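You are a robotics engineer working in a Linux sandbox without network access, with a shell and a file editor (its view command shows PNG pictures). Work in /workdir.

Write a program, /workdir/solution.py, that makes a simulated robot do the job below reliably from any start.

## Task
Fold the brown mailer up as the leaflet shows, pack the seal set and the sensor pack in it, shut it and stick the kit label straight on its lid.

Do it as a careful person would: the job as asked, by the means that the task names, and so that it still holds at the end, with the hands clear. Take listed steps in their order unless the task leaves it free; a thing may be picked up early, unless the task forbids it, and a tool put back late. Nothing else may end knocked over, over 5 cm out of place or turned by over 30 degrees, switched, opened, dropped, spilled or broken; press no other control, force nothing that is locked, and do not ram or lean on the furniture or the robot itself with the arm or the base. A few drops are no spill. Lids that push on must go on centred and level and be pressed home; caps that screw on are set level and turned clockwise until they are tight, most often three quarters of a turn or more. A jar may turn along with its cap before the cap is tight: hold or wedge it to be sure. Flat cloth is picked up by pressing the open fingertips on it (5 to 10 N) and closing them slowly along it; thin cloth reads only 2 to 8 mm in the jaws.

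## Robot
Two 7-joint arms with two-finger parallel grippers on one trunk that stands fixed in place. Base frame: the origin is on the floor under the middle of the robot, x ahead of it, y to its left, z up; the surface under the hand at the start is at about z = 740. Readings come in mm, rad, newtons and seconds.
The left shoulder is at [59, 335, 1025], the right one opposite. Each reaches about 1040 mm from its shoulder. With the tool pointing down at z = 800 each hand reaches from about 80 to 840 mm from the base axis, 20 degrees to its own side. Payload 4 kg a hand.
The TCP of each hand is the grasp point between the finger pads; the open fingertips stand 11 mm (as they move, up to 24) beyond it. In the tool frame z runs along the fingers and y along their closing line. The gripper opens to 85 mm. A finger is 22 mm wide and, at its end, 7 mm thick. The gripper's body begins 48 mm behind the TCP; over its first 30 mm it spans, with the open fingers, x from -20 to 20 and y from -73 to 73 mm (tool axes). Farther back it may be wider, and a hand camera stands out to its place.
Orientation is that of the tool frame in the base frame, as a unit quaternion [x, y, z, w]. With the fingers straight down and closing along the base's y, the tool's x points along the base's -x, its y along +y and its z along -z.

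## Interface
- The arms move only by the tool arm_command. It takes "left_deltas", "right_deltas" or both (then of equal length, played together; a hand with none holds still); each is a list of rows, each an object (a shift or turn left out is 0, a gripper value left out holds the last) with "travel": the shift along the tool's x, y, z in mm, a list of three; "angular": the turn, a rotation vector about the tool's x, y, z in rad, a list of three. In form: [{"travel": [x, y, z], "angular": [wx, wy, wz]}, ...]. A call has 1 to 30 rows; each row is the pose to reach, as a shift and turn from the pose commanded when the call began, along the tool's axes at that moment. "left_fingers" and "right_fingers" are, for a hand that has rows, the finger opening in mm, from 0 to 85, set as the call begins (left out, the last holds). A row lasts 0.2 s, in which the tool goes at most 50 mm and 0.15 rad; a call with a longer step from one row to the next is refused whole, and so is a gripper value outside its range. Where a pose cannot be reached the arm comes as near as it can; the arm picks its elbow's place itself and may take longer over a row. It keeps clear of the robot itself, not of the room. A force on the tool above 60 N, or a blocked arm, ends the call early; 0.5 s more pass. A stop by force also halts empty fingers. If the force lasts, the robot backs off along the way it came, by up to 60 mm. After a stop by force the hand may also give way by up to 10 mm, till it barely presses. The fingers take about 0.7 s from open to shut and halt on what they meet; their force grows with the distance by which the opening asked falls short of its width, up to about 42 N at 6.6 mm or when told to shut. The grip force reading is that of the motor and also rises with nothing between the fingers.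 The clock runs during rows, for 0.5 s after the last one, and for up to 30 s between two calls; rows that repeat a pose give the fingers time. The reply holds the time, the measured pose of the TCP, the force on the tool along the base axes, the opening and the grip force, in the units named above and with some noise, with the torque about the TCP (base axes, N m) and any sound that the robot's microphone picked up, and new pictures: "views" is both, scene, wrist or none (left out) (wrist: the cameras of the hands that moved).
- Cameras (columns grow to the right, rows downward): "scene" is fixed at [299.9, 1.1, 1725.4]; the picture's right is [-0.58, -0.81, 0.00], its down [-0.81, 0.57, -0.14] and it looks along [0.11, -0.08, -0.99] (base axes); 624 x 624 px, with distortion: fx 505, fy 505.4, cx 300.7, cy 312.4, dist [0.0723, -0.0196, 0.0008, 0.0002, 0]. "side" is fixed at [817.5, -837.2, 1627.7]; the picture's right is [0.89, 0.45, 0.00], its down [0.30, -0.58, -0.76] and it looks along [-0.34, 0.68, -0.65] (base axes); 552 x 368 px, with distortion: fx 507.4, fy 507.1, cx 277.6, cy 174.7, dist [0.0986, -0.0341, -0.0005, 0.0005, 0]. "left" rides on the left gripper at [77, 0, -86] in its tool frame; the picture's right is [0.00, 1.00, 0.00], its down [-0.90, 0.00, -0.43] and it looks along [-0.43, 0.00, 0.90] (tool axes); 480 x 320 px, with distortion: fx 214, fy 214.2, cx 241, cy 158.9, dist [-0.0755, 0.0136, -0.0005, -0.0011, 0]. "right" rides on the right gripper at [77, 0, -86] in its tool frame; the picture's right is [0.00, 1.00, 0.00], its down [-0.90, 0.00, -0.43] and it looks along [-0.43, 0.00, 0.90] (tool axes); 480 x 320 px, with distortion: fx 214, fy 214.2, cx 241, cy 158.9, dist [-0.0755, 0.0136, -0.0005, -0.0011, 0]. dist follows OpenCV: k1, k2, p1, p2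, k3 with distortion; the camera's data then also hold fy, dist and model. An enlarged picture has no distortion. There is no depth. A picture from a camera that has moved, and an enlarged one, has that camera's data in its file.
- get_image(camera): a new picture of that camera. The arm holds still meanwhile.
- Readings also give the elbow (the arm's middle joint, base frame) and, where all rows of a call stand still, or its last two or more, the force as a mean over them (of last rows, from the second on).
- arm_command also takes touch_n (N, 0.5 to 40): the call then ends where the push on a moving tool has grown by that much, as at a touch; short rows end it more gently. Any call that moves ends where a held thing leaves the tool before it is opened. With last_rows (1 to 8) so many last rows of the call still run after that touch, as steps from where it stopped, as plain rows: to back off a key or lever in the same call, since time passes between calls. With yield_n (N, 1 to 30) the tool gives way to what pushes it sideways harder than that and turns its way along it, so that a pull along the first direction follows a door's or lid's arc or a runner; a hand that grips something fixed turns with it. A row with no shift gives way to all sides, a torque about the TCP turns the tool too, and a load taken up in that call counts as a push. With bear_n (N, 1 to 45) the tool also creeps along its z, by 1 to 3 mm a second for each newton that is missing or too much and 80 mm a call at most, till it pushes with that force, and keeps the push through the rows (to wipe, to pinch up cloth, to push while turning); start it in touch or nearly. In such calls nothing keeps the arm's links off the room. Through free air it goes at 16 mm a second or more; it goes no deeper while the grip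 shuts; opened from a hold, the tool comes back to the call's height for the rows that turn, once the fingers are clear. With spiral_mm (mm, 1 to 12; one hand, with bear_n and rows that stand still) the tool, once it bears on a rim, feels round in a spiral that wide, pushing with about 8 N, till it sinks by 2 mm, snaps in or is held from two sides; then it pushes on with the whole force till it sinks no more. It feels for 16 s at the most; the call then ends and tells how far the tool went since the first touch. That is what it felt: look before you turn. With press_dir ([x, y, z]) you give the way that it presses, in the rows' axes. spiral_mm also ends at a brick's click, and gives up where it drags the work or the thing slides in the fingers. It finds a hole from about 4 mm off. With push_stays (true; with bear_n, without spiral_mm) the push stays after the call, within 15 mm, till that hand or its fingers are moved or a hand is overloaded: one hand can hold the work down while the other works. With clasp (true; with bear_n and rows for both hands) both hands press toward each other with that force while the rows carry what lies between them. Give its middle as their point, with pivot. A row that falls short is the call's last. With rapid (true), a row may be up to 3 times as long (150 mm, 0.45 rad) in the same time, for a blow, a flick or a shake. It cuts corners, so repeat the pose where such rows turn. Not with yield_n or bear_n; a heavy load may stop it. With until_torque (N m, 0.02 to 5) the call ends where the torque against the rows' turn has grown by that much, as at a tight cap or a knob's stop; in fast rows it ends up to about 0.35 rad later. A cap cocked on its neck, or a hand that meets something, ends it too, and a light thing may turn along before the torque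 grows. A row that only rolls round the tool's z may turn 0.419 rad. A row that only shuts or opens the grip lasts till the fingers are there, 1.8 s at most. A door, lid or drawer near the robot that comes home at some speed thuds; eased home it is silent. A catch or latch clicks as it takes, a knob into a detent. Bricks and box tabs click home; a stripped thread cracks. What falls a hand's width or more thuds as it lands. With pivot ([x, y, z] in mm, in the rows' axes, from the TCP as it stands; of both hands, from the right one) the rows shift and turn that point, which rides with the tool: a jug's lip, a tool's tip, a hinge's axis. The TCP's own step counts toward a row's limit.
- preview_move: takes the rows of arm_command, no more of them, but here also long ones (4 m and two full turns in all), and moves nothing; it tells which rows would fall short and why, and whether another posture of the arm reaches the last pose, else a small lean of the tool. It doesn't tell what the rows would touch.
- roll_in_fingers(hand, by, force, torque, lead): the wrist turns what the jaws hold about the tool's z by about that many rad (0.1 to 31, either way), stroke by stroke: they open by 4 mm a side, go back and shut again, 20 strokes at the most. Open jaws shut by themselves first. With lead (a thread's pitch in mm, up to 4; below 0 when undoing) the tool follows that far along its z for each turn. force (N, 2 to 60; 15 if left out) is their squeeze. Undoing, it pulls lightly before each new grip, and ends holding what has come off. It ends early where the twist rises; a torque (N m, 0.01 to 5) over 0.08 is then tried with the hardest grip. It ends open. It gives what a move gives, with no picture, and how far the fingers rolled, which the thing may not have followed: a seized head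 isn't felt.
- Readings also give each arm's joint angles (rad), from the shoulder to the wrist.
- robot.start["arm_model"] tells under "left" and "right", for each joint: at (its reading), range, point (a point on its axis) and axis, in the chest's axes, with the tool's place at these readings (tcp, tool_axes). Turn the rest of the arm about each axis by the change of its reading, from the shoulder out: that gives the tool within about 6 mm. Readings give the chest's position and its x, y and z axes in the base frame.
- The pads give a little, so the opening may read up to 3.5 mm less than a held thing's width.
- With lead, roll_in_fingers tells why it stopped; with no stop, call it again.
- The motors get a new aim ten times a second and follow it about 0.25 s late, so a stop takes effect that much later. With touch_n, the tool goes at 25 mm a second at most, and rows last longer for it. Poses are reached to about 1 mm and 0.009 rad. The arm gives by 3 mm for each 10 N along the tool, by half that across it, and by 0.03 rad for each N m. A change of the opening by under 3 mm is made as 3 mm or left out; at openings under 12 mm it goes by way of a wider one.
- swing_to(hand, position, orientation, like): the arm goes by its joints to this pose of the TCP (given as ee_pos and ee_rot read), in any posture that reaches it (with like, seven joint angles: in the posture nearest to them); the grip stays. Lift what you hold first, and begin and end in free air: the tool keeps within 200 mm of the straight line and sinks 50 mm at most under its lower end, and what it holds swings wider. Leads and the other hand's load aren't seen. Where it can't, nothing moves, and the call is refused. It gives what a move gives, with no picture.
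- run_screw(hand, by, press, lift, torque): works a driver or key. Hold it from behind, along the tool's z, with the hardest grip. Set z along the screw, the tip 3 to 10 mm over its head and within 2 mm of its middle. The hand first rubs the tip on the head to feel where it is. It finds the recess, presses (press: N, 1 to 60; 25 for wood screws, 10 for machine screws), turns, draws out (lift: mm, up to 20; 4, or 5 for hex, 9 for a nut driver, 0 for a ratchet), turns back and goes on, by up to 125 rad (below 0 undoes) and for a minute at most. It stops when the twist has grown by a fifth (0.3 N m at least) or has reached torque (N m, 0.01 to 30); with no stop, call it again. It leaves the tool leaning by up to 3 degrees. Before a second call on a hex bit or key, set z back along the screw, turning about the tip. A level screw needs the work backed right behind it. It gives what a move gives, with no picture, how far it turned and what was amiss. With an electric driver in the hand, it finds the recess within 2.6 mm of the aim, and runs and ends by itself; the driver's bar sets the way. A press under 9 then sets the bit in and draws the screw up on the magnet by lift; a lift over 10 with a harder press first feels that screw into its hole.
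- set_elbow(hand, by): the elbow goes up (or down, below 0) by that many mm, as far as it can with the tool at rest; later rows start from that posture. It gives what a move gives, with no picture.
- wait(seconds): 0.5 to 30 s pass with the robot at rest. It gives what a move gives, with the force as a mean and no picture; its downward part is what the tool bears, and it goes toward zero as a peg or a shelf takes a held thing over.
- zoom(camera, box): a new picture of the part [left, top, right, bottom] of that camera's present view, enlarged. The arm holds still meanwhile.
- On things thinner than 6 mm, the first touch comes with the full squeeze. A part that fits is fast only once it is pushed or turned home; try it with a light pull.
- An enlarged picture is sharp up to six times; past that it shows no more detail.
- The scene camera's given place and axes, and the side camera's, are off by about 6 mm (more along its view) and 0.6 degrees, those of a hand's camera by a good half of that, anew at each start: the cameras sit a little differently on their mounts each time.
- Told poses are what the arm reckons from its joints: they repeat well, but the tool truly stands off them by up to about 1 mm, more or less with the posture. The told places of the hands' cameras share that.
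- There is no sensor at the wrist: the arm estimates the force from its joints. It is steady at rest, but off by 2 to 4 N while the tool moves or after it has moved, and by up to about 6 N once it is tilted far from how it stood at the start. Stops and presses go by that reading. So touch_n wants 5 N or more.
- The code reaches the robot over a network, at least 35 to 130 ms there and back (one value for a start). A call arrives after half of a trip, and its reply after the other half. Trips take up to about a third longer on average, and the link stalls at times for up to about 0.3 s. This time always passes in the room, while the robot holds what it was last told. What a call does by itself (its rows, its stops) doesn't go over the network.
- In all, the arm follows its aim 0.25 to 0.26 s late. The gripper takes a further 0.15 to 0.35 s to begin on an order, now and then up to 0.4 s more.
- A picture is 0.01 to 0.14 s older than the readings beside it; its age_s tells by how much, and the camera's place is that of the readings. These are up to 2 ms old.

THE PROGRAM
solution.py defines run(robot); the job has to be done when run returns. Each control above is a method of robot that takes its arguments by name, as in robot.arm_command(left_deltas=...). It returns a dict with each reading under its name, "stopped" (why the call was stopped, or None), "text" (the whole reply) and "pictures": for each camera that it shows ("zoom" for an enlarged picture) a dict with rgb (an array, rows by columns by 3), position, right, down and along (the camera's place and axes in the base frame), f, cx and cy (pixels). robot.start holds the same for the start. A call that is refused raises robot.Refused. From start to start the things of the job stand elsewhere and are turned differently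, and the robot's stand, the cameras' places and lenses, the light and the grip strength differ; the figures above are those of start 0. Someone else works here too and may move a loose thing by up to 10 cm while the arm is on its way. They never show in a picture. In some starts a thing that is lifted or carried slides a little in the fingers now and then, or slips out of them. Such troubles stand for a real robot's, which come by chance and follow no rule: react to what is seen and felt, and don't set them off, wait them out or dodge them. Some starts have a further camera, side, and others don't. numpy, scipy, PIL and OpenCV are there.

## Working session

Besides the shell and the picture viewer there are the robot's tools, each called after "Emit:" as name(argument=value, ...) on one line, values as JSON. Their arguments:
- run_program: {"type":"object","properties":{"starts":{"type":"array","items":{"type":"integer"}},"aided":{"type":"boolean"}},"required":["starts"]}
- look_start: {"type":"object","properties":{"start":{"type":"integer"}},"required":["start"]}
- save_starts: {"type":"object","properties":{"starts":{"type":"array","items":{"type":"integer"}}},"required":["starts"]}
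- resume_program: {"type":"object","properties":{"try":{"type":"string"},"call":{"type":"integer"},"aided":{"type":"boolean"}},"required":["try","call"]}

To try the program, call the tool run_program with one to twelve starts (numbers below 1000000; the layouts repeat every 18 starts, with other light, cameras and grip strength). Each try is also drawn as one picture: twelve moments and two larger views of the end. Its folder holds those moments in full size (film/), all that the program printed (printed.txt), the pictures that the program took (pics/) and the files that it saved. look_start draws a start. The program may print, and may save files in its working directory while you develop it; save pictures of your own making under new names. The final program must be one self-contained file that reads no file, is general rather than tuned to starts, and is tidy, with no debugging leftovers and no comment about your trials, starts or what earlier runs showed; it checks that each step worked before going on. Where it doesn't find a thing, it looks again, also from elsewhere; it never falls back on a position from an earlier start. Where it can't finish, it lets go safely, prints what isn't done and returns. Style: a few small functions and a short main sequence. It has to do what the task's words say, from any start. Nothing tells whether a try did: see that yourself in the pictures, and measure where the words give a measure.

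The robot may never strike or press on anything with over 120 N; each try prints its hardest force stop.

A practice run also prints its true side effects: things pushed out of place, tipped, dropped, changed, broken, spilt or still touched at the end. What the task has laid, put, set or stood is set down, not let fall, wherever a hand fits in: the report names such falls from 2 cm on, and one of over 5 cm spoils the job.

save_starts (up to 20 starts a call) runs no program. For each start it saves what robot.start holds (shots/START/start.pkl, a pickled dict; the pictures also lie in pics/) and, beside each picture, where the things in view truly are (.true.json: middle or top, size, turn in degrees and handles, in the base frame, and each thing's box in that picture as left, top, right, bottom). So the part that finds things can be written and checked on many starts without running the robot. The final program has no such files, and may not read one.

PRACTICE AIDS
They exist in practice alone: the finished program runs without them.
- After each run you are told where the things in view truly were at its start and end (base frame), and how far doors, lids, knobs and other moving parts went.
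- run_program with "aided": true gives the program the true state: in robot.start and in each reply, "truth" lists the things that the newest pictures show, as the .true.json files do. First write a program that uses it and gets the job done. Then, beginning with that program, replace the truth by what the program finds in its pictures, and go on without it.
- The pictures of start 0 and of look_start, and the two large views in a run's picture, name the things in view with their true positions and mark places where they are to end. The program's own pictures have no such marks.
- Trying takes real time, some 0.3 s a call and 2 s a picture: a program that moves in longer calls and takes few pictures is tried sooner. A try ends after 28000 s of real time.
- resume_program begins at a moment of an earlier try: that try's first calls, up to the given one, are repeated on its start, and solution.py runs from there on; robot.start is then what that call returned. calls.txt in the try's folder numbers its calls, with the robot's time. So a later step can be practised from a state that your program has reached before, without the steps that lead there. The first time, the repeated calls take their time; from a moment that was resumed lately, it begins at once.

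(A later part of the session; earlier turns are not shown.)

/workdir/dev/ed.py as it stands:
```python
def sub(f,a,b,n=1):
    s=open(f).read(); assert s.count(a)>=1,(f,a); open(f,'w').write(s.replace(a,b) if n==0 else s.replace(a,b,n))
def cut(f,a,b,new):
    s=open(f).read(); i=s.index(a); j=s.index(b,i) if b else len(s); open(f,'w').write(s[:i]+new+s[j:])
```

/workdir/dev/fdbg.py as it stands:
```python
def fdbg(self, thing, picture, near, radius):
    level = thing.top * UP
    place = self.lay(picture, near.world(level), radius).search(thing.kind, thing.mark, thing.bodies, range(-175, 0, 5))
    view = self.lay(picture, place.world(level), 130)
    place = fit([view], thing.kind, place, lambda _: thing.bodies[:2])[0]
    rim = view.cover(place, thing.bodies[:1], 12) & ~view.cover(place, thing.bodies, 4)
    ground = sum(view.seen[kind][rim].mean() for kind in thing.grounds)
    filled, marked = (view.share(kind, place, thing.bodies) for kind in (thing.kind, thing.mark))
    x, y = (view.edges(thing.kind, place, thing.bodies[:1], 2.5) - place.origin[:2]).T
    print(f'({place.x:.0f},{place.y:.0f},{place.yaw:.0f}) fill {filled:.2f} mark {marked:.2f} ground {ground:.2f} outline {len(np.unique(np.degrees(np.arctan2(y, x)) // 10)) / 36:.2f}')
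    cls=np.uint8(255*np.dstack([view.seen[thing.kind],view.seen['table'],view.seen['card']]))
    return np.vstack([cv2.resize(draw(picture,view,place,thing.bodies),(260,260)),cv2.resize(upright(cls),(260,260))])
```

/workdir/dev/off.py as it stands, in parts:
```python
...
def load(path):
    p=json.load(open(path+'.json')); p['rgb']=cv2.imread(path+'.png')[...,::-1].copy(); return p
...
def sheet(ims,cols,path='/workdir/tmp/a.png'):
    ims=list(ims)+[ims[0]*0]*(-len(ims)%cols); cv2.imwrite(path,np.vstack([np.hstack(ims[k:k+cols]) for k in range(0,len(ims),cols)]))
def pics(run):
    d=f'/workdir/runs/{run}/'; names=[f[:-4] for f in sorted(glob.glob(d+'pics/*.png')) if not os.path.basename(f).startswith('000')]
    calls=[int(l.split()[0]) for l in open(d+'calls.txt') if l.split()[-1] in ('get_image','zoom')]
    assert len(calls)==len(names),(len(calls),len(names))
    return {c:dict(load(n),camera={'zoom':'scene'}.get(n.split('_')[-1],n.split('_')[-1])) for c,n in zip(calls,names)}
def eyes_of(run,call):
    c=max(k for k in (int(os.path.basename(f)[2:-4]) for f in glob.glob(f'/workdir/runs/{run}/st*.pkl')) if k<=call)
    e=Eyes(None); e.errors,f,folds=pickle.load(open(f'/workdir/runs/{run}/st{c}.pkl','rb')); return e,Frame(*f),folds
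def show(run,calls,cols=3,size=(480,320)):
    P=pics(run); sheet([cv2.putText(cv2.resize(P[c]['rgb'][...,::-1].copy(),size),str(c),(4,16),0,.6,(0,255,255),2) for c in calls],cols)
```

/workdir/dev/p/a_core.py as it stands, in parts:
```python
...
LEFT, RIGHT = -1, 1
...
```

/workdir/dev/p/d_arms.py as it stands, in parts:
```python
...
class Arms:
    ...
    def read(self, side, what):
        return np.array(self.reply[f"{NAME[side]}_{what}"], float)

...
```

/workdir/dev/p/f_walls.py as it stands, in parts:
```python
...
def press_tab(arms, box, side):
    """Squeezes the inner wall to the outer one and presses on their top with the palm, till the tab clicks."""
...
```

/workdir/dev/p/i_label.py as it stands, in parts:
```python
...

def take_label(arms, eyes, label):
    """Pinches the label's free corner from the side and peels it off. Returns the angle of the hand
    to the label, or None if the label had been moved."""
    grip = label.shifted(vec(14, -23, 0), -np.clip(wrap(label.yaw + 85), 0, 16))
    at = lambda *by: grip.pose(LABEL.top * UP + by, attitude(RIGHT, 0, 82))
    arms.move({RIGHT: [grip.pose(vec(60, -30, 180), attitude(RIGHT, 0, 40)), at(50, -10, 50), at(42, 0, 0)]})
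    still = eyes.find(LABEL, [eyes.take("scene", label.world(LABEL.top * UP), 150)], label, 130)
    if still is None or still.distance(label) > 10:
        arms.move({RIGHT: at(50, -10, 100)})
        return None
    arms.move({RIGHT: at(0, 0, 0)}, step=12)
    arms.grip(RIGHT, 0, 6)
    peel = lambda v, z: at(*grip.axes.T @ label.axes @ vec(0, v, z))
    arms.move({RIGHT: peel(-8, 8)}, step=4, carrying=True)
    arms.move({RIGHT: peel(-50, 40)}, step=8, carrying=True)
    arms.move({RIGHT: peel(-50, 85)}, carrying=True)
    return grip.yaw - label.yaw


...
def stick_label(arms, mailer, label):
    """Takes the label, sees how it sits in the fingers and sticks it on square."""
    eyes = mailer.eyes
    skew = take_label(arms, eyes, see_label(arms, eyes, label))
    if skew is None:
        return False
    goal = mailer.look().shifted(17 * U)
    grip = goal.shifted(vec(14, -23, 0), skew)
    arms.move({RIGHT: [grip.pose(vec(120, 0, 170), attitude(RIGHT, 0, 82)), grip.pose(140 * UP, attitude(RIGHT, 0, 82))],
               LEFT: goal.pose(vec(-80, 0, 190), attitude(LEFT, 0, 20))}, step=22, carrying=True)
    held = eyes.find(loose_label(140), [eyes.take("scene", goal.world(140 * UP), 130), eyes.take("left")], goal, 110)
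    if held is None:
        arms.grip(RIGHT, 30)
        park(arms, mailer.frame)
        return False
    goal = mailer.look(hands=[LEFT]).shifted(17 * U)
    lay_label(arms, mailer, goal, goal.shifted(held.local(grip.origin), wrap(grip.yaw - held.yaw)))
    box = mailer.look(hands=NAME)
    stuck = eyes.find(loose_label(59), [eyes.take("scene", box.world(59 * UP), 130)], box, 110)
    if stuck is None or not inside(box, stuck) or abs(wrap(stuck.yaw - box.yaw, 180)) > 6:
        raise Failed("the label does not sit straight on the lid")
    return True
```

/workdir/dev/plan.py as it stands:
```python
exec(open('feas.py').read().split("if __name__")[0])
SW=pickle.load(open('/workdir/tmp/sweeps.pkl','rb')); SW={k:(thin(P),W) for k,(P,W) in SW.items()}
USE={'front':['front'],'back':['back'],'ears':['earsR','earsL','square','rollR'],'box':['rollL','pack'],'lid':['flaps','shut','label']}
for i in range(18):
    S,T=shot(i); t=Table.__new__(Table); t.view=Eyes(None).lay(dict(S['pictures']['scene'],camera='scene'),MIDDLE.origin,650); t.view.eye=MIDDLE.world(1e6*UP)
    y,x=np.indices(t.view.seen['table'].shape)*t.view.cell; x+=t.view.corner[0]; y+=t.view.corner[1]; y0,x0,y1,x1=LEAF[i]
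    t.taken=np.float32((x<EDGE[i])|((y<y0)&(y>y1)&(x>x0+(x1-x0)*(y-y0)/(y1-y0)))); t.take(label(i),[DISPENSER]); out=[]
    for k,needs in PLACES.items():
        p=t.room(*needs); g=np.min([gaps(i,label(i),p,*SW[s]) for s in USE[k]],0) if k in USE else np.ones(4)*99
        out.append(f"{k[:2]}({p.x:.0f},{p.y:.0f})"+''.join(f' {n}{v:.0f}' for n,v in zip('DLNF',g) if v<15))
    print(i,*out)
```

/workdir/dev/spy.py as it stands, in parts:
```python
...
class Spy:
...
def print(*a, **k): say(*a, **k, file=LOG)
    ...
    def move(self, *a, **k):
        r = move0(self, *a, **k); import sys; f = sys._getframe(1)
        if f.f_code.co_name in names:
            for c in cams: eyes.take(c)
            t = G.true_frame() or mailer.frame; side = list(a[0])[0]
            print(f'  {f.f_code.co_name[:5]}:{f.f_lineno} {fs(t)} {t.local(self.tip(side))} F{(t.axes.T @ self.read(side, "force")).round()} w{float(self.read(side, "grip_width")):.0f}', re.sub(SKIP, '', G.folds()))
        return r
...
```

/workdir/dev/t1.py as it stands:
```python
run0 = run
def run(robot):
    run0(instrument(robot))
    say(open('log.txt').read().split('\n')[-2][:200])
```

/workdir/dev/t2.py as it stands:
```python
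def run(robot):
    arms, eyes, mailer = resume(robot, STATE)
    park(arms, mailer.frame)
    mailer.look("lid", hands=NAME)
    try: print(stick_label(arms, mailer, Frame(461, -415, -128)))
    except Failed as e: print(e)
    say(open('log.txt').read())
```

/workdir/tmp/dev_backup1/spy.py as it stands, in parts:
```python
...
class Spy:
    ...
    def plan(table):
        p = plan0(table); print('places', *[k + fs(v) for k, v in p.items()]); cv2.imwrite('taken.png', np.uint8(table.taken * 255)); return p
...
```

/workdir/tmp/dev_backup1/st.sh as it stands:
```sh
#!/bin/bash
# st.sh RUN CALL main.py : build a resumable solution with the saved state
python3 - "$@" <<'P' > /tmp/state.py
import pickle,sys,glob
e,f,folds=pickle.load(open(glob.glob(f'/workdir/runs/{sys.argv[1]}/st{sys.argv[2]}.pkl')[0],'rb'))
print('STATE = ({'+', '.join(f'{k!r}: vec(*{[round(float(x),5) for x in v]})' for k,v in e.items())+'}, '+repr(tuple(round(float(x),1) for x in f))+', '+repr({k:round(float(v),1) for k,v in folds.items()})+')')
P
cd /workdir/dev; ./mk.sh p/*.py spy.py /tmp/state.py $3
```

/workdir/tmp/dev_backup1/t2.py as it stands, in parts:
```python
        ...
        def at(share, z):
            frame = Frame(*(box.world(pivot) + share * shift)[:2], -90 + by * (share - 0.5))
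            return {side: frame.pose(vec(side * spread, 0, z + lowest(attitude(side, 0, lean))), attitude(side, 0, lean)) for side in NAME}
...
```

Emit:
resume_program(try="058_start3", call=429, aided=true)

```text
start 3: the program ran to its end; ended at 832 s after 12 calls; force stops 1, the hardest at 60 N; side effects: none; picture: runs/062_start3/film.png
truly, at the start (base frame, mm): brown mailer middle [340.0, -116.0, 741.0], turned -103.0 degrees; seal set middle [569.0, 50.0, 748.0], turned -91.0 degrees; brown mailer inside top [344.0, -117.0, 743.0], turned -103.0 degrees; sensor pack middle [483.0, 130.0, 748.0], turned -122.0 degrees; kit label middle [465.0, -415.0, 815.0], turned -127.0 degrees; brown mailer left inner wall middle [380.0, 59.0, 741.0], turned to -0.0 degrees (shut 90.0, open 0.0); brown mailer left wall top middle [373.0, 29.0, 741.0], turned to -0.0 degrees (shut 90.0, open 0.0); brown mailer left back ear middle [440.0, -29.0, 741.0], turned to 0.0 degrees (shut 90.0, open 0.0); brown mailer left outer wall middle [366.0, -2.0, 741.0], turned to -0.0 degrees (shut 90.0, open 0.0); brown mailer left lid wing middle [517.0, -56.0, 741.0], turned to 0.0 degrees (shut 90.0, open 0.0); label dispenser middle [533.0, -466.0, 797.0], turned -127.0 degrees; brown mailer left front ear middle [287.0, 6.0, 741.0], turned to -0.0 degrees (shut 90.0, open 0.0); brown mailer right lid wing middle [473.0, -247.0, 741.0], turned to 0.0 degrees (shut 90.0, open 0.0); brown mailer right back ear middle [393.0, -239.0, 741.0], turned to 0.0 degrees (shut 90.0, open 0.0); brown mailer back wall middle [418.0, -134.0, 741.0], turned to -0.0 degrees (shut 90.0, open 0.0); brown mailer right inner wall middle [300.0, -292.0, 741.0], turned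 to -0.0 degrees (shut 90.0, open 0.0)
truly, at the end (base frame, mm): brown mailer middle [417.0, 92.0, 741.0], turned -87.0 degrees; seal set middle [483.0, 220.0, 748.0], turned 180.0 degrees; brown mailer inside top [421.0, 93.0, 743.0], turned -87.0 degrees; sensor pack middle [420.0, 56.0, 751.0], turned -176.0 degrees; kit label middle [465.0, -415.0, 815.0], turned -127.0 degrees; label dispenser middle [533.0, -466.0, 797.0], turned -127.0 degrees; brown mailer left wall top middle [412.0, 177.0, 799.0], turned to 80.4 degrees (shut 90.0, open 0.0); brown mailer left outer wall middle [412.0, 181.0, 770.0], turned to 89.6 degrees (shut 90.0, open 0.0); brown mailer left inner wall middle [413.0, 174.0, 772.0], turned to 98.7 degrees (shut 90.0, open 0.0); brown mailer left front ear middle [383.0, 176.0, 769.0], turned to 89.4 degrees (shut 90.0, open 0.0); brown mailer left back ear middle [441.0, 179.0, 768.0], turned to 89.5 degrees (shut 90.0, open 0.0); brown mailer left lid wing middle [413.0, 164.0, 778.0], turned to 103.2 degrees (shut 90.0, open 0.0); brown mailer lid middle [418.0, 92.0, 798.0], turned to 89.2 degrees (shut 90.0, open 0.0); brown mailer tuck flap middle [368.0, 90.0, 773.0], turned to 90.3 degrees (shut 90.0, open 0.0); brown mailer back wall middle [468.0, 95.0, 770.0], turned to 91.2 degrees (shut 90.0, open 0.0); brown mailer front wall middle [365.0, 89.0, 770.0], turned to 89.2 degrees (shut 90.0, open 0.0)
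truly, parts that move: brown mailer left inner wall turns from 90 (shut) to 0 (open) degrees: -0 at the start, -0 to 109.1 on the way, 98.7 at the end; brown mailer left wall top turns from 90 (shut) to 0 (open) degrees: -0 at the start, -0.4 to 98.7 on the way, 80.4 at the end; brown mailer left back ear turns from 90 (shut) to 0 (open) degrees: 0 at the start, -42.4 to 170.8 on the way, 89.5 at the end; brown mailer left outer wall turns from 90 (shut) to 0 (open) degrees: -0 at the start, -3.7 to 90.5 on the way, 89.6 at the end; brown mailer left lid wing turns from 90 (shut) to 0 (open) degrees: 0 at the start, 0 to 172 on the way, 103.2 at the end; brown mailer left front ear turns from 90 (shut) to 0 (open) degrees: -0 at the start, -40.5 to 167.1 on the way, 89.4 at the end; brown mailer right lid wing turns from 90 (shut) to 0 (open) degrees: 0 at the start, 0 to 172 on the way, 102.9 at the end; brown mailer right back ear turns from 90 (shut) to 0 (open) degrees: 0 at the start, -42.4 to 168.2 on the way, 89.5 at the end
 #7 t822 run:1282 (417,93,-87) err[-0.7 -0.3 -0.1] lid~90 | lfe=89 rfe=89 lbe=90 rbe=90 lO=90 lT=80 lI=99 rO=90 rT=81 rI=98 lW=103
 #9 see_label:1086 kit  (462,-414,-127) err[-2.8  1.   0.2]
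 #11 take_label:1099 kit  None err
False
```

```bash
cd /workdir/dev; python3 - <<'E'
from ed import *
f='p/i_label.py'
cut(f,'    still = eyes.find','    arms.move({RIGHT: at(0, 0, 0)}','')
sub(f,'''Returns the angle of the hand
    to the label, or None if the label had been moved."""''','''Returns the hand's angle to it."""''')
sub(f,'def take_label(arms, eyes, label):','def take_label(arms, label):')
sub(f,'take_label(arms, eyes, see','take_label(arms, see')
sub(f,'''    if skew is None:
        return False
''','')
E
./st.sh 058_start3 429 t2.py
```

```text
(no output)
```

Emit:
resume_program(try="058_start3", call=429, aided=true)

```text
start 3: the program ran to its end; ended at 903 s after 42 calls; force stops 0; side effects: none; picture: runs/063_start3/film.png
truly, at the start (base frame, mm): brown mailer middle [340.0, -116.0, 741.0], turned -103.0 degrees; seal set middle [569.0, 50.0, 748.0], turned -91.0 degrees; brown mailer inside top [344.0, -117.0, 743.0], turned -103.0 degrees; sensor pack middle [483.0, 130.0, 748.0], turned -122.0 degrees; kit label middle [465.0, -415.0, 815.0], turned -127.0 degrees; brown mailer left inner wall middle [380.0, 59.0, 741.0], turned to -0.0 degrees (shut 90.0, open 0.0); brown mailer left wall top middle [373.0, 29.0, 741.0], turned to -0.0 degrees (shut 90.0, open 0.0); brown mailer left back ear middle [440.0, -29.0, 741.0], turned to 0.0 degrees (shut 90.0, open 0.0); brown mailer left outer wall middle [366.0, -2.0, 741.0], turned to -0.0 degrees (shut 90.0, open 0.0); brown mailer left lid wing middle [517.0, -56.0, 741.0], turned to 0.0 degrees (shut 90.0, open 0.0); label dispenser middle [533.0, -466.0, 797.0], turned -127.0 degrees; brown mailer left front ear middle [287.0, 6.0, 741.0], turned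 to -0.0 degrees (shut 90.0, open 0.0); brown mailer right lid wing middle [473.0, -247.0, 741.0], turned to 0.0 degrees (shut 90.0, open 0.0); brown mailer right back ear middle [393.0, -239.0, 741.0], turned to 0.0 degrees (shut 90.0, open 0.0); brown mailer back wall middle [418.0, -134.0, 741.0], turned to -0.0 degrees (shut 90.0, open 0.0); brown mailer right inner wall middle [300.0, -292.0, 741.0], turned to -0.0 degrees (shut 90.0, open 0.0)
truly, at the end (base frame, mm): brown mailer middle [420.0, 90.0, 741.0], turned -86.0 degrees; seal set middle [483.0, 220.0, 748.0], turned 180.0 degrees; kit label middle [426.0, 71.0, 798.0], turned -85.0 degrees; brown mailer right wall top middle [426.0, 5.0, 799.0], turned to 80.8 degrees (shut 90.0, open 0.0); brown mailer left wall top middle [415.0, 175.0, 799.0], turned to 80.8 degrees (shut 90.0, open 0.0); brown mailer right outer wall middle [426.0, 1.0, 770.0], turned to 89.6 degrees (shut 90.0, open 0.0); brown mailer left outer wall middle [415.0, 178.0, 770.0], turned to 89.6 degrees (shut 90.0, open 0.0); brown mailer right inner wall middle [425.0, 8.0, 772.0], turned to 98.4 degrees (shut 90.0, open 0.0); brown mailer right front ear middle [396.0, 3.0, 769.0], turned to 89.4 degrees (shut 90.0, open 0.0); brown mailer left inner wall middle [415.0, 171.0, 772.0], turned to 98.4 degrees (shut 90.0, open 0.0); brown mailer left front ear middle [386.0, 173.0, 769.0], turned to 89.4 degrees (shut 90.0, open 0.0); brown mailer right lid wing middle [426.0, 18.0, 776.0], turned to 102.9 degrees (shut 90.0, open 0.0); brown mailer left lid wing middle [417.0, 162.0, 776.0], turned to 103.2 degrees (shut 90.0, open 0.0); brown mailer lid middle [421.0, 90.0, 796.0], turned to 91.5 degrees (shut 90.0, open 0.0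); brown mailer front wall middle [369.0, 87.0, 770.0], turned to 89.3 degrees (shut 90.0, open 0.0); brown mailer tuck flap middle [372.0, 87.0, 769.0], turned to 88.0 degrees (shut 90.0, open 0.0)
truly, parts that move: brown mailer left inner wall turns from 90 (shut) to 0 (open) degrees: -0 at the start, -0 to 98.7 on the way, 98.4 at the end; brown mailer left wall top turns from 90 (shut) to 0 (open) degrees: -0 at the start, -0 to 80.8 on the way, 80.8 at the end; brown mailer left back ear turns from 90 (shut) to 0 (open) degrees: 0 at the start, 0 to 0 on the way, 0 at the end; brown mailer left outer wall turns from 90 (shut) to 0 (open) degrees: -0 at the start, -0 to 89.6 on the way, 89.6 at the end; brown mailer left lid wing turns from 90 (shut) to 0 (open) degrees: 0 at the start, 0 to 103.2 on the way, 103.2 at the end; brown mailer left front ear turns from 90 (shut) to 0 (open) degrees: -0 at the start, -0 to 89.4 on the way, 89.4 at the end; brown mailer right lid wing turns from 90 (shut) to 0 (open) degrees: 0 at the start, 0 to 102.9 on the way, 102.9 at the end; brown mailer right back ear turns from 90 (shut) to 0 (open) degrees: 0 at the start, 0 to 0 on the way, 0 at the end
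 #7 t822 run:1275 (417,92,-87) err[-0.5 -0.6 -0.1] lid~90 | F=89 B=91 lid=89 tuck=90 lO=90 lT=80 lI=99 rO=90 rT=81 rI=98 lW=103 rW=103
 #9 see_label:1086 kit  (462,-414,-127) err[-2.8  1.1  0.2]
 #19 stick_label:1132 kit  (417,73,-86) err[-3.2 -1.4  1.1]
 #42 stick_label:1140 kit  (424,70,-85) err[-2.  -1.2 -0.4]
True
```

View /workdir/runs/063_start3/film.png

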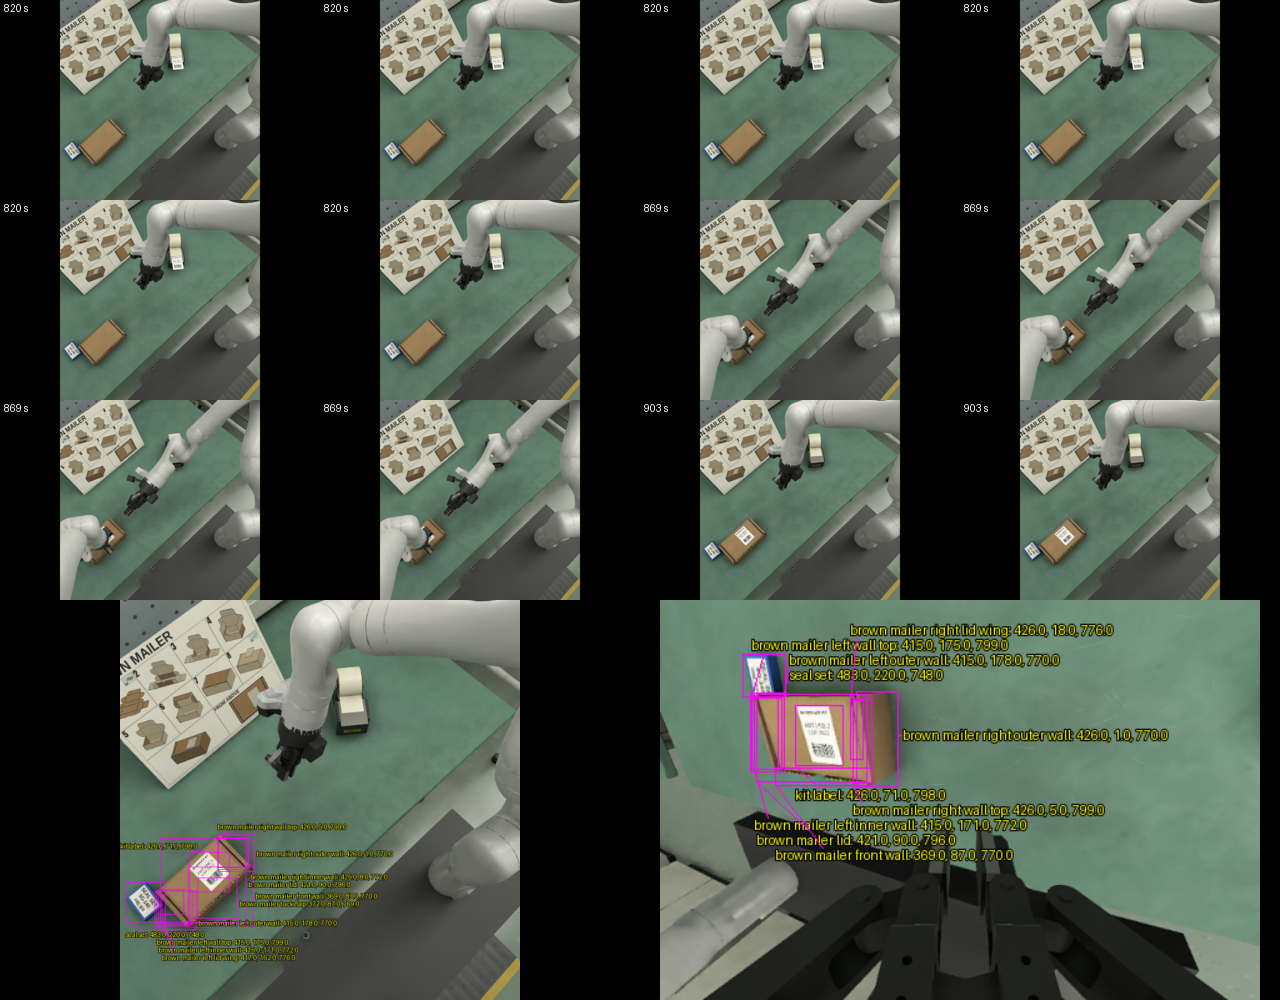

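```bash
cd /workdir/dev; python3 - <<'E'
exec(open('off.py').read())
P=pics('058_start3'); e,box,_=eyes_of('058_start3',430)
p=load('/workdir/start0/pics/000_side') ; im=cv2.imread('/workdir/runs/058_start3/pics/'+[f for f in sorted(os.listdir('/workdir/runs/058_start3/pics')) if f.endswith('right.png')][-3])
a=P[435]['rgb'][...,::-1]; sheet([cv2.resize(a[0:200,0:200],None,fx=3,fy=3,interpolation=cv2.INTER_CUBIC)],1)
E
```

```text
(no output)
```

```bash
cd /workdir/dev
cat > lg.sh <<'E'
#!/bin/bash
# lg.sh RUN : only what is unusual in the logs of a run
for d in /workdir/runs/$1_start*; do echo "== $(basename $d)"; sed 's/room ([^)]*) //g' $d/log.txt | grep -E '!#|RETRY|BUMPED|Not done|None|kit|Trace|Error' | grep -v 'heard: click$' | sed 's/(the readings are from after the stop)//; s/the force on the tool passed its limit at/LIMIT/' | cut -c1-${2:-170}
python3 - $d <<'P'
import re,sys
J={int(l.split()[0]):l for l in open(sys.argv[1]+'/joints.txt')}; L=open(sys.argv[1]+'/log.txt').read()
print(' clicks at',[max(float(f.split()[-1]) for f in re.findall(r'F\[([^\]]*)\]',J[int(c)])[:2]) for c in re.findall(r'!#(\d+) press_tab.*click',L)],'lifts',len(re.findall('lift_back',L)),'curls',len(re.findall(r'curl_side.*outer~',L)),
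 'worst look',max([max(abs(float(x)) for x in e.split()) for e in re.findall(r' t\d+ .*err\[([^\]]*)\]',L)],default=0))
P
done
E
chmod +x lg.sh; ./lg.sh 058 | tail -3; ./mk.sh p/*.py spy.py t1.py
```

```text
   RETRY #466 stick the label on
Not done: could not stick the label on; the steps after it are left undone too.
 clicks at [48.0, 7.0] lifts 2 curls 2 worst look 1.2
```

Emit:
run_program(starts=[18,19,20,35], aided=true)

```text
start 18: the program ran to its end; ended at 818 s after 426 calls; force stops 0; side effects: none; picture: runs/064_start18/film.png
truly, at the start (base frame, mm): brown mailer middle [368.0, -28.0, 741.0], turned -108.0 degrees; seal set middle [571.0, 192.0, 748.0], turned -169.0 degrees; brown mailer inside top [371.0, -29.0, 743.0], turned -108.0 degrees; sensor pack middle [469.0, 273.0, 748.0], turned 141.0 degrees; kit label middle [508.0, -305.0, 815.0], turned -79.0 degrees; brown mailer left inner wall middle [424.0, 142.0, 741.0], turned to -0.0 degrees (shut 90.0, open 0.0); label dispenser middle [592.0, -289.0, 797.0], turned -79.0 degrees; brown mailer right lid wing middle [488.0, -171.0, 741.0], turned to 0.0 degrees (shut 90.0, open 0.0); brown mailer left wall top middle [415.0, 113.0, 741.0], turned to -0.0 degrees (shut 90.0, open 0.0); brown mailer lid middle [518.0, -78.0, 741.0], turned to -0.0 degrees (shut 90.0, open 0.0); brown mailer tuck flap middle [589.0, -102.0, 741.0], turned to -0.0 degrees (shut 90.0, open 0.0); brown mailer left back ear middle [476.0, 49.0, 741.0], turned to 0.0 degrees (shut 90.0, open 0.0); brown mailer left outer wall middle [405.0, 83.0, 741.0], turned to -0.0 degrees (shut 90.0, open 0.0); brown mailer right back ear middle [408.0, -155.0, 741.0], turned to 0.0 degrees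 (shut 90.0, open 0.0); brown mailer back wall middle [444.0, -53.0, 741.0], turned to -0.0 degrees (shut 90.0, open 0.0); brown mailer left lid wing middle [549.0, 14.0, 741.0], turned to 0.0 degrees (shut 90.0, open 0.0)
truly, at the end (base frame, mm): brown mailer middle [418.0, 91.0, 741.0], turned -87.0 degrees; seal set middle [417.0, 127.0, 751.0], turned -179.0 degrees; brown mailer inside top [422.0, 91.0, 743.0], turned -87.0 degrees; sensor pack middle [421.0, 57.0, 751.0], turned -176.0 degrees; kit label middle [422.0, 73.0, 798.0], turned -86.0 degrees; brown mailer right wall top middle [422.0, 6.0, 799.0], turned to 78.8 degrees (shut 90.0, open 0.0); brown mailer left wall top middle [414.0, 176.0, 799.0], turned to 81.9 degrees (shut 90.0, open 0.0); brown mailer right outer wall middle [422.0, 3.0, 770.0], turned to 89.6 degrees (shut 90.0, open 0.0); brown mailer left outer wall middle [414.0, 180.0, 770.0], turned to 89.6 degrees (shut 90.0, open 0.0); brown mailer right inner wall middle [422.0, 10.0, 772.0], turned to 100.4 degrees (shut 90.0, open 0.0); brown mailer right front ear middle [393.0, 5.0, 769.0], turned to 89.5 degrees (shut 90.0, open 0.0); brown mailer left inner wall middle [414.0, 173.0, 772.0], turned to 97.3 degrees (shut 90.0, open 0.0); brown mailer right back ear middle [450.0, 8.0, 768.0], turned to 89.5 degrees (shut 90.0, open 0.0); brown mailer left front ear middle [385.0, 175.0, 769.0], turned to 89.4 degrees (shut 90.0, open 0.0); brown mailer right lid wing middle [422.0, 19.0, 776.0], turned to 102.9 degrees (shut 90.0, open 0.0); brown mailer left back ear middle [442.0, 178.0, 768.0], turned to 89.5 degrees (shut 90.0, open 0.0)
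truly, parts that move: brown mailer left inner wall turns from 90 (shut) to 0 (open) degrees: -0 at the start, -0 to 135.4 on the way, 97.3 at the end; brown mailer right lid wing turns from 90 (shut) to 0 (open) degrees: 0 at the start, 0 to 172 on the way, 102.9 at the end; brown mailer left wall top turns from 90 (shut) to 0 (open) degrees: -0 at the start, -0.4 to 85.6 on the way, 81.9 at the end; brown mailer lid turns from 90 (shut) to 0 (open) degrees: -0 at the start, -3 to 91.5 on the way, 91.5 at the end; brown mailer tuck flap turns from 90 (shut) to 0 (open) degrees: -0 at the start, -0 to 116 on the way, 88 at the end; brown mailer left back ear turns from 90 (shut) to 0 (open) degrees: 0 at the start, -41.2 to 167 on the way, 89.5 at the end; brown mailer left outer wall turns from 90 (shut) to 0 (open) degrees: -0 at the start, -3.8 to 90.6 on the way, 89.6 at the end; brown mailer right back ear turns from 90 (shut) to 0 (open) degrees: 0 at the start, -41.2 to 165.5 on the way, 89.5 at the end
 #426 stick_label:1140 kit  (421,72,-86) err[-1.2 -0.8  0.2]

start 19: the program ran to its end; ended at 990 s after 503 calls; force stops 1, the hardest at 60 N; side effects: none; picture: runs/064_start19/film.png
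truly, at the start (base frame, mm): brown mailer middle [347.0, 5.0, 741.0], turned -79.0 degrees; seal set middle [482.0, 299.0, 748.0], turned 54.0 degrees; brown mailer inside top [351.0, 5.0, 743.0], turned -79.0 degrees; sensor pack middle [406.0, 426.0, 748.0], turned 173.0 degrees; kit label middle [368.0, -289.0, 815.0], turned -98.0 degrees; brown mailer right back ear middle [444.0, -86.0, 741.0], turned to 0.0 degrees (shut 90.0, open 0.0); brown mailer right lid wing middle [521.0, -62.0, 741.0], turned to 0.0 degrees (shut 90.0, open 0.0); brown mailer right outer wall middle [369.0, -110.0, 741.0], turned to -0.0 degrees (shut 90.0, open 0.0); brown mailer right wall top middle [375.0, -142.0, 741.0], turned to -0.0 degrees (shut 90.0, open 0.0); brown mailer right inner wall middle [381.0, -172.0, 741.0], turned to -0.0 degrees (shut 90.0, open 0.0); brown mailer back wall middle [426.0, 20.0, 741.0], turned to -0.0 degrees (shut 90.0, open 0.0); brown mailer lid middle [503.0, 34.0, 741.0], turned to -0.0 degrees (shut 90.0, open 0.0); label dispenser middle [452.0, -301.0, 797.0], turned -98.0 degrees; brown mailer right front ear middle [290.0, -116.0, 741.0], turned to -0.0 degrees (shut 90.0, open 0.0); brown mailer left lid wing middle [485.0, 130.0, 741.0], turned to 0.0 degrees (shut 90.0, open 0.0); brown mailer left back ear middle [404.0, 125.0, 741.0], turned to 0.0 degrees (shut 90.0, open 0.0)
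truly, at the end (base frame, mm): brown mailer middle [421.0, 88.0, 741.0], turned -86.0 degrees; seal set middle [422.0, 124.0, 751.0], turned 1.0 degrees; brown mailer inside top [425.0, 88.0, 743.0], turned -86.0 degrees; sensor pack middle [425.0, 53.0, 751.0], turned -175.0 degrees; kit label middle [422.0, 67.0, 798.0], turned -84.0 degrees; brown mailer left wall top middle [414.0, 173.0, 799.0], turned to 82.4 degrees (shut 90.0, open 0.0); label dispenser middle [452.0, -301.0, 797.0], turned -98.0 degrees; brown mailer left lid wing middle [416.0, 160.0, 776.0], turned to 103.1 degrees (shut 90.0, open 0.0); brown mailer left outer wall middle [414.0, 176.0, 770.0], turned to 89.6 degrees (shut 90.0, open 0.0); brown mailer left inner wall middle [415.0, 169.0, 772.0], turned to 96.8 degrees (shut 90.0, open 0.0); brown mailer left back ear middle [443.0, 175.0, 768.0], turned to 89.5 degrees (shut 90.0, open 0.0); brown mailer left front ear middle [385.0, 171.0, 769.0], turned to 89.4 degrees (shut 90.0, open 0.0); brown mailer lid middle [421.0, 88.0, 796.0], turned to 91.5 degrees (shut 90.0, open 0.0); brown mailer right wall top middle [427.0, 3.0, 799.0], turned to 82.1 degrees (shut 90.0, open 0.0)
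truly, parts that move: brown mailer right back ear turns from 90 (shut) to 0 (open) degrees: 0 at the start, -48.6 to 169.8 on the way, 89.5 at the end; brown mailer right lid wing turns from 90 (shut) to 0 (open) degrees: 0 at the start, 0 to 172 on the way, 102.9 at the end; brown mailer right outer wall turns from 90 (shut) to 0 (open) degrees: -0 at the start, -1.2 to 90.5 on the way, 89.6 at the end; brown mailer right wall top turns from 90 (shut) to 0 (open) degrees: -0 at the start, -2.5 to 87.2 on the way, 82.1 at the end; brown mailer right inner wall turns from 90 (shut) to 0 (open) degrees: -0 at the start, -0 to 134.5 on the way, 97.2 at the end; brown mailer back wall turns from 90 (shut) to 0 (open) degrees: -0 at the start, -1.3 to 156.9 on the way, 91.1 at the end; brown mailer lid turns from 90 (shut) to 0 (open) degrees: -0 at the start, -7.2 to 91.5 on the way, 91.5 at the end; brown mailer right front ear turns from 90 (shut) to 0 (open) degrees: -0 at the start, -38.2 to 170.5 on the way, 89.4 at the end
Not done: could not find the kit label; the steps after it are left undone too.

start 20: the program ran to its end; ended at 915 s after 453 calls; force stops 0; side effects: none; picture: runs/064_start20/film.png
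truly, at the start (base frame, mm): brown mailer middle [357.0, -27.0, 741.0], turned -71.0 degrees; seal set middle [460.0, 379.0, 748.0], turned 177.0 degrees; brown mailer inside top [361.0, -26.0, 743.0], turned -71.0 degrees; sensor pack middle [259.0, 218.0, 748.0], turned 160.0 degrees; kit label middle [519.0, -386.0, 815.0], turned -95.0 degrees; brown mailer left lid wing middle [475.0, 117.0, 741.0], turned to 0.0 degrees (shut 90.0, open 0.0); brown mailer right back ear middle [466.0, -103.0, 741.0], turned to 0.0 degrees (shut 90.0, open 0.0); brown mailer right outer wall middle [395.0, -138.0, 741.0], turned to -0.0 degrees (shut 90.0, open 0.0); brown mailer right wall top middle [406.0, -168.0, 741.0], turned to -0.0 degrees (shut 90.0, open 0.0); brown mailer right inner wall middle [416.0, -197.0, 741.0], turned to -0.0 degrees (shut 90.0, open 0.0); brown mailer tuck flap middle [577.0, 49.0, 741.0], turned to -0.0 degrees (shut 90.0, open 0.0); brown mailer left back ear middle [396.0, 100.0, 741.0], turned to 0.0 degrees (shut 90.0, open 0.0); brown mailer right lid wing middle [539.0, -67.0, 741.0], turned to 0.0 degrees (shut 90.0, open 0.0); brown mailer right front ear middle [318.0, -154.0, 741.0], turned to -0.0 degrees (shut 90.0, open 0.0); leaflet middle [769.0, 53.0, 873.0], turned -83.0 degrees; brown mailer back wall middle [433.0, -1.0, 741.0], turned to -0.0 degrees (shut 90.0, open 0.0)
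truly, at the end (base frame, mm): brown mailer middle [424.0, 86.0, 741.0], turned -87.0 degrees; seal set middle [419.0, 119.0, 751.0], turned -178.0 degrees; brown mailer inside top [428.0, 87.0, 743.0], turned -87.0 degrees; sensor pack middle [429.0, 45.0, 751.0], turned -174.0 degrees; kit label middle [428.0, 67.0, 798.0], turned -85.0 degrees; brown mailer right wall top middle [428.0, 1.0, 799.0], turned to 88.8 degrees (shut 90.0, open 0.0); brown mailer left wall top middle [420.0, 171.0, 799.0], turned to 76.6 degrees (shut 90.0, open 0.0); brown mailer right outer wall middle [428.0, -2.0, 770.0], turned to 89.5 degrees (shut 90.0, open 0.0); brown mailer left outer wall middle [419.0, 175.0, 770.0], turned to 89.7 degrees (shut 90.0, open 0.0); brown mailer right inner wall middle [428.0, 5.0, 771.0], turned to 90.5 degrees (shut 90.0, open 0.0); brown mailer right front ear middle [399.0, 0.0, 769.0], turned to 89.4 degrees (shut 90.0, open 0.0); brown mailer left inner wall middle [420.0, 168.0, 772.0], turned to 102.5 degrees (shut 90.0, open 0.0); brown mailer right back ear middle [456.0, 3.0, 768.0], turned to 89.4 degrees (shut 90.0, open 0.0); brown mailer left front ear middle [390.0, 170.0, 769.0], turned to 89.5 degrees (shut 90.0, open 0.0); brown mailer left back ear middle [448.0, 173.0, 768.0], turned to 89.5 degrees (shut 90.0, open 0.0); brown mailer right lid wing middle [428.0, 14.0, 776.0], turned to 103.2 degrees (shut 90.0, open 0.0)
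truly, parts that move: brown mailer left lid wing turns from 90 (shut) to 0 (open) degrees: 0 at the start, 0 to 172 on the way, 103.3 at the end; brown mailer right back ear turns from 90 (shut) to 0 (open) degrees: 0 at the start, -47.3 to 172 on the way, 89.4 at the end; brown mailer right outer wall turns from 90 (shut) to 0 (open) degrees: -0 at the start, -1.3 to 90.5 on the way, 89.5 at the end; brown mailer right wall top turns from 90 (shut) to 0 (open) degrees: -0 at the start, -2.3 to 94.6 on the way, 88.8 at the end; brown mailer right inner wall turns from 90 (shut) to 0 (open) degrees: -0 at the start, -0 to 131.5 on the way, 90.5 at the end; brown mailer tuck flap turns from 90 (shut) to 0 (open) degrees: -0 at the start, -2.6 to 116 on the way, 88 at the end; brown mailer left back ear turns from 90 (shut) to 0 (open) degrees: 0 at the start, -47.3 to 170.2 on the way, 89.5 at the end; brown mailer right lid wing turns from 90 (shut) to 0 (open) degrees: 0 at the start, 0 to 172 on the way, 103.2 at the end
 #453 stick_label:1140 kit  (428,66,-85) err[-0.2 -1.3 -0.1]

start 35: the program ran to its end; ended at 280 s after 144 calls; force stops 0; side effects: none; picture: runs/064_start35/film.png
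truly, at the start (base frame, mm): brown mailer middle [333.0, 135.0, 741.0], turned -114.0 degrees; seal set middle [328.0, 446.0, 748.0], turned 61.0 degrees; brown mailer inside top [337.0, 134.0, 743.0], turned -114.0 degrees; sensor pack middle [561.0, 332.0, 748.0], turned -119.0 degrees; kit label middle [390.0, -220.0, 815.0], turned -72.0 degrees; brown mailer right lid wing middle [440.0, -18.0, 741.0], turned to 0.0 degrees (shut 90.0, open 0.0); label dispenser middle [471.0, -194.0, 797.0], turned -72.0 degrees; brown mailer right back ear middle [362.0, 6.0, 741.0], turned to 0.0 degrees (shut 90.0, open 0.0); brown mailer lid middle [478.0, 72.0, 741.0], turned to -0.0 degrees (shut 90.0, open 0.0); brown mailer tuck flap middle [547.0, 42.0, 741.0], turned to -0.0 degrees (shut 90.0, open 0.0); brown mailer back wall middle [407.0, 103.0, 741.0], turned to -0.0 degrees (shut 90.0, open 0.0); brown mailer right outer wall middle [286.0, 28.0, 741.0], turned to -0.0 degrees (shut 90.0, open 0.0); brown mailer right wall top middle [274.0, -1.0, 741.0], turned to -0.0 degrees (shut 90.0, open 0.0); brown mailer right inner wall middle [261.0, -29.0, 741.0], turned to -0.0 degrees (shut 90.0, open 0.0); brown mailer left lid wing middle [518.0, 161.0, 741.0], turned to 0.0 degrees (shut 90.0, open 0.0); leaflet middle [737.0, 74.0, 873.0], turned -83.0 degrees
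truly, at the end (base frame, mm): brown mailer middle [360.0, 99.0, 742.0], turned -88.0 degrees; seal set middle [542.0, 507.0, 748.0], turned 0.0 degrees; brown mailer inside top [364.0, 99.0, 743.0], turned -88.0 degrees; sensor pack middle [760.0, 417.0, 748.0], turned -180.0 degrees; kit label middle [390.0, -220.0, 815.0], turned -72.0 degrees; label dispenser middle [471.0, -194.0, 797.0], turned -72.0 degrees; brown mailer left inner wall middle [354.0, 279.0, 742.0], turned to -0.0 degrees (shut 90.0, open 0.0); brown mailer right inner wall middle [365.0, -81.0, 742.0], turned to -0.0 degrees (shut 90.0, open 0.0); brown mailer left wall top middle [355.0, 248.0, 742.0], turned to -0.0 degrees (shut 90.0, open 0.0); brown mailer right wall top middle [364.0, -50.0, 742.0], turned to 0.0 degrees (shut 90.0, open 0.0); brown mailer left outer wall middle [356.0, 216.0, 742.0], turned to 0.4 degrees (shut 90.0, open 0.0); brown mailer right outer wall middle [363.0, -18.0, 742.0], turned to 0.0 degrees (shut 90.0, open 0.0); brown mailer right front ear middle [287.0, -11.0, 753.0], turned to 0.0 degrees (shut 90.0, open 0.0); brown mailer left front ear middle [281.0, 204.0, 753.0], turned to 0.0 degrees (shut 90.0, open 0.0); brown mailer left back ear middle [435.0, 208.0, 742.0], turned to 0.4 degrees (shut 90.0, open 0.0); brown mailer right back ear middle [442.0, -6.0, 742.0], turned to 0.1 degrees (shut 90.0, open 0.0)
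truly, parts that move: brown mailer right lid wing turns from 90 (shut) to 0 (open) degrees: 0 at the start, 0 to 0 on the way, 0 at the end; brown mailer right back ear turns from 90 (shut) to 0 (open) degrees: 0 at the start, 0 to 0.1 on the way, 0.1 at the end; brown mailer lid turns from 90 (shut) to 0 (open) degrees: -0 at the start, -0.1 to -0 on the way, -0 at the end; brown mailer tuck flap turns from 90 (shut) to 0 (open) degrees: -0 at the start, -0 to -0 on the way, -0 at the end; brown mailer back wall turns from 90 (shut) to 0 (open) degrees: -0 at the start, -0 to 0.2 on the way, 0 at the end; brown mailer right outer wall turns from 90 (shut) to 0 (open) degrees: -0 at the start, -0 to 0.1 on the way, 0 at the end; brown mailer right wall top turns from 90 (shut) to 0 (open) degrees: -0 at the start, -0 to -0 on the way, 0 at the end; brown mailer right inner wall turns from 90 (shut) to 0 (open) degrees: -0 at the start, -0 to -0 on the way, -0 at the end
Not done: could not fold the front wall; the steps after it are left undone too.
```

```bash
cd /workdir/dev; ./lg.sh 064; head -12 ../runs/064_start35/log.txt | cut -c1-400
```

```text
== 064_start18
 #20 make_room:667 kit  (506,-302,-79) err[-1.8  2.7 -0.4]
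 #392 see_label:1086 kit  (506,-305,-80) err[-2.2  0.4 -0.8]
 #402 stick_label:1132 kit  (415,74,-86) err[-2.8 -1.2  0.6]
 #426 stick_label:1140 kit  (421,72,-86) err[-1.2 -0.8  0.2]
 clicks at [53.0, 24.0] lifts 2 curls 2 worst look 1.2
== 064_start19
 #20 make_room:667 kit  (368,-289,-99) err[ 0.1 -0.1 -0.7]
   !#71 fold_front:732 right (row 5: the arm would meet the robot's body; short by 8.0 mm and 0.0 rad)
   !#72 fold_front:733 right (row 1: the arm would meet the robot's body; short by 7.0 mm and 0.0 rad)
   RETRY #80 fold the front wall
   !#92 fold_front:732 right (row 6: the arm would meet the robot's body; short by 27.0 mm and 0.0 rad)
   !#93 fold_front:733 right (row 1: the arm would meet the robot's body; short by 7.0 mm and 0.0 rad)
   RETRY #101 fold the front wall
   !#108 fold_front:732 the right forearm leant on something, up to 37 N | stopped in row 15 (right hand): the arm was blocked (forearm on the robot's body)
   BUMPED #108 fold the front wall
   !#109 let_go:509 the right forearm leant on something, up to 13 N
   !#110 let_go:509 the right forearm leant on something, up to 13 N
   !#121 fold_front:732 right (row 16: the arm would meet the robot's body; short by 27.0 mm and 0.0 rad)
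   !#122 fold_front:733 right (row 1: the arm would meet the robot's body; short by 6.0 mm and 0.0 rad)
   RETRY #130 fold the front wall
   !#137 fold_front:732 right (row 14: the arm would meet the robot's body; short by 5.0 mm and 0.0 rad)
   !#346 press_tab:895 heard: click | stopped in row 3 (left hand): left
 #386 look_around:553 sens None err
 #455 see_label:1086 kit  (368,-289,-98) err[ 0.4 -0.4 -0.5]
 #465 stick_label:1132 kit  (415,72,-86) err[-2.3  0.3  0.4]
   !#480 lay_label:1119 stopped in row 4 (left hand): LIMIT 60 N 
   BUMPED #480 stick the label on
 #488 see_label:1086 kit  None err
 #491 look_around:553 kit  None err
 #494 look_around:553 kit  None err
 #497 look_around:553 kit  None err
 #500 look_around:553 kit  None err
Not done: could not find the kit label; the steps after it are left undone too.
 clicks at [27.0, 4.0] lifts 2 curls 2 worst look 1.5
== 064_start20
 #20 make_room:667 kit  (519,-386,-95) err[-0.1  0.5 -0.4]
   RETRY #41 set the sensor pack aside
   !#73 fold_front:732 the right forearm leant on something, up to 6 N
   !#238 press_tab:895 heard: click | stopped in row 3 (right hand): left
   RETRY #372 fold the lid's flaps
 #420 see_label:1086 kit  (519,-386,-95) err[ 0.2  0.5 -0.1]
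 #430 stick_label:1132 kit  (420,67,-88) err[-2.3 -1.7  0. ]
 #453 stick_label:1140 kit  (428,66,-85) err[-0.2 -1.3 -0.1]
 clicks at [3.0, 26.0] lifts 2 curls 2 worst look 2.0
== 064_start35
 #20 make_room:667 kit  (387,-220,-71) err[-2.5 -0.4  1.2]
   !#63 fold_front:732 right (row 5: the arm would meet the robot's body; short by 12.0 mm and 0.0 rad)
   !#64 fold_front:733 right (row 1: the arm would meet the robot's body; short by 7.0 mm and 0.0 rad)
   RETRY #72 fold the front wall
   !#84 fold_front:732 right (row 5: the arm would meet the robot's body; short by 9.0 mm and 0.0 rad)
   !#85 fold_front:733 right (row 1: the arm would meet the robot's body; short by 8.0 mm and 0.0 rad)
   !#86 fold_front:734 right (row 1: the arm would meet the robot's body; short by 30.0 mm and 0.0 rad)
   RETRY #93 fold the front wall
   !#100 fold_front:732 right (row 14: the arm would meet the robot's body; short by 14.0 mm and 0.0 rad)
   !#101 fold_front:733 right (row 1: the arm would meet the robot's body; short by 7.0 mm and 0.0 rad)
   RETRY #109 fold the front wall
   !#116 fold_front:732 right (row 14: the arm would meet the robot's body; short by 14.0 mm and 0.0 rad)
   !#117 fold_front:733 right (row 1: the arm would meet the robot's body; short by 7.0 mm and 0.0 rad)
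   RETRY #125 fold the front wall
   !#132 fold_front:732 right (row 14: the arm would meet the robot's body; short by 14.0 mm and 0.0 rad)
   !#133 fold_front:733 right (row 1: the arm would meet the robot's body; short by 7.0 mm and 0.0 rad)
   RETRY #141 fold the front wall
Not done: could not fold the front wall; the steps after it are left undone too.
 clicks at [] lifts 0 curls 0 worst look 1.2
 #20 make_room:667 kit  (387,-220,-71) err[-2.5 -0.4  1.2]
room (360,435,-90) room (352,100,-90) room (320,122,-90) room (405,210,-90) room (455,55,-90) room (428,165,-90) room (540,508,-90) room (760,418,-90)    !#63 fold_front:732 right (row 5: the arm would meet the robot's body; short by 12.0 mm and 0.0 rad)
   !#64 fold_front:733 right (row 1: the arm would meet the robot's body; short by 7.0 mm and 0.0 rad)
 #72 t134 fold_front:738 (356,99,271) err[ 0.1 -0.8 -0.3] front~23 | 
   RETRY #72 fold the front wall
   !#84 fold_front:732 right (row 5: the arm would meet the robot's body; short by 9.0 mm and 0.0 rad)
   !#85 fold_front:733 right (row 1: the arm would meet the robot's body; short by 8.0 mm and 0.0 rad)
   !#86 fold_front:734 right (row 1: the arm would meet the robot's body; short by 30.0 mm and 0.0 rad)
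 #93 t174 fold_front:738 (358,99,272) err[ 0.1 -1.  -0.3] front~28 | 
   RETRY #93 fold the front wall
   !#100 fold_front:732 right (row 14: the arm would meet the robot's body; short by 14.0 mm and 0.0 rad)
   !#101 fold_front:733 right (row 1: the arm would meet the robot's body; short by 7.0 mm and 0.0 rad)
```

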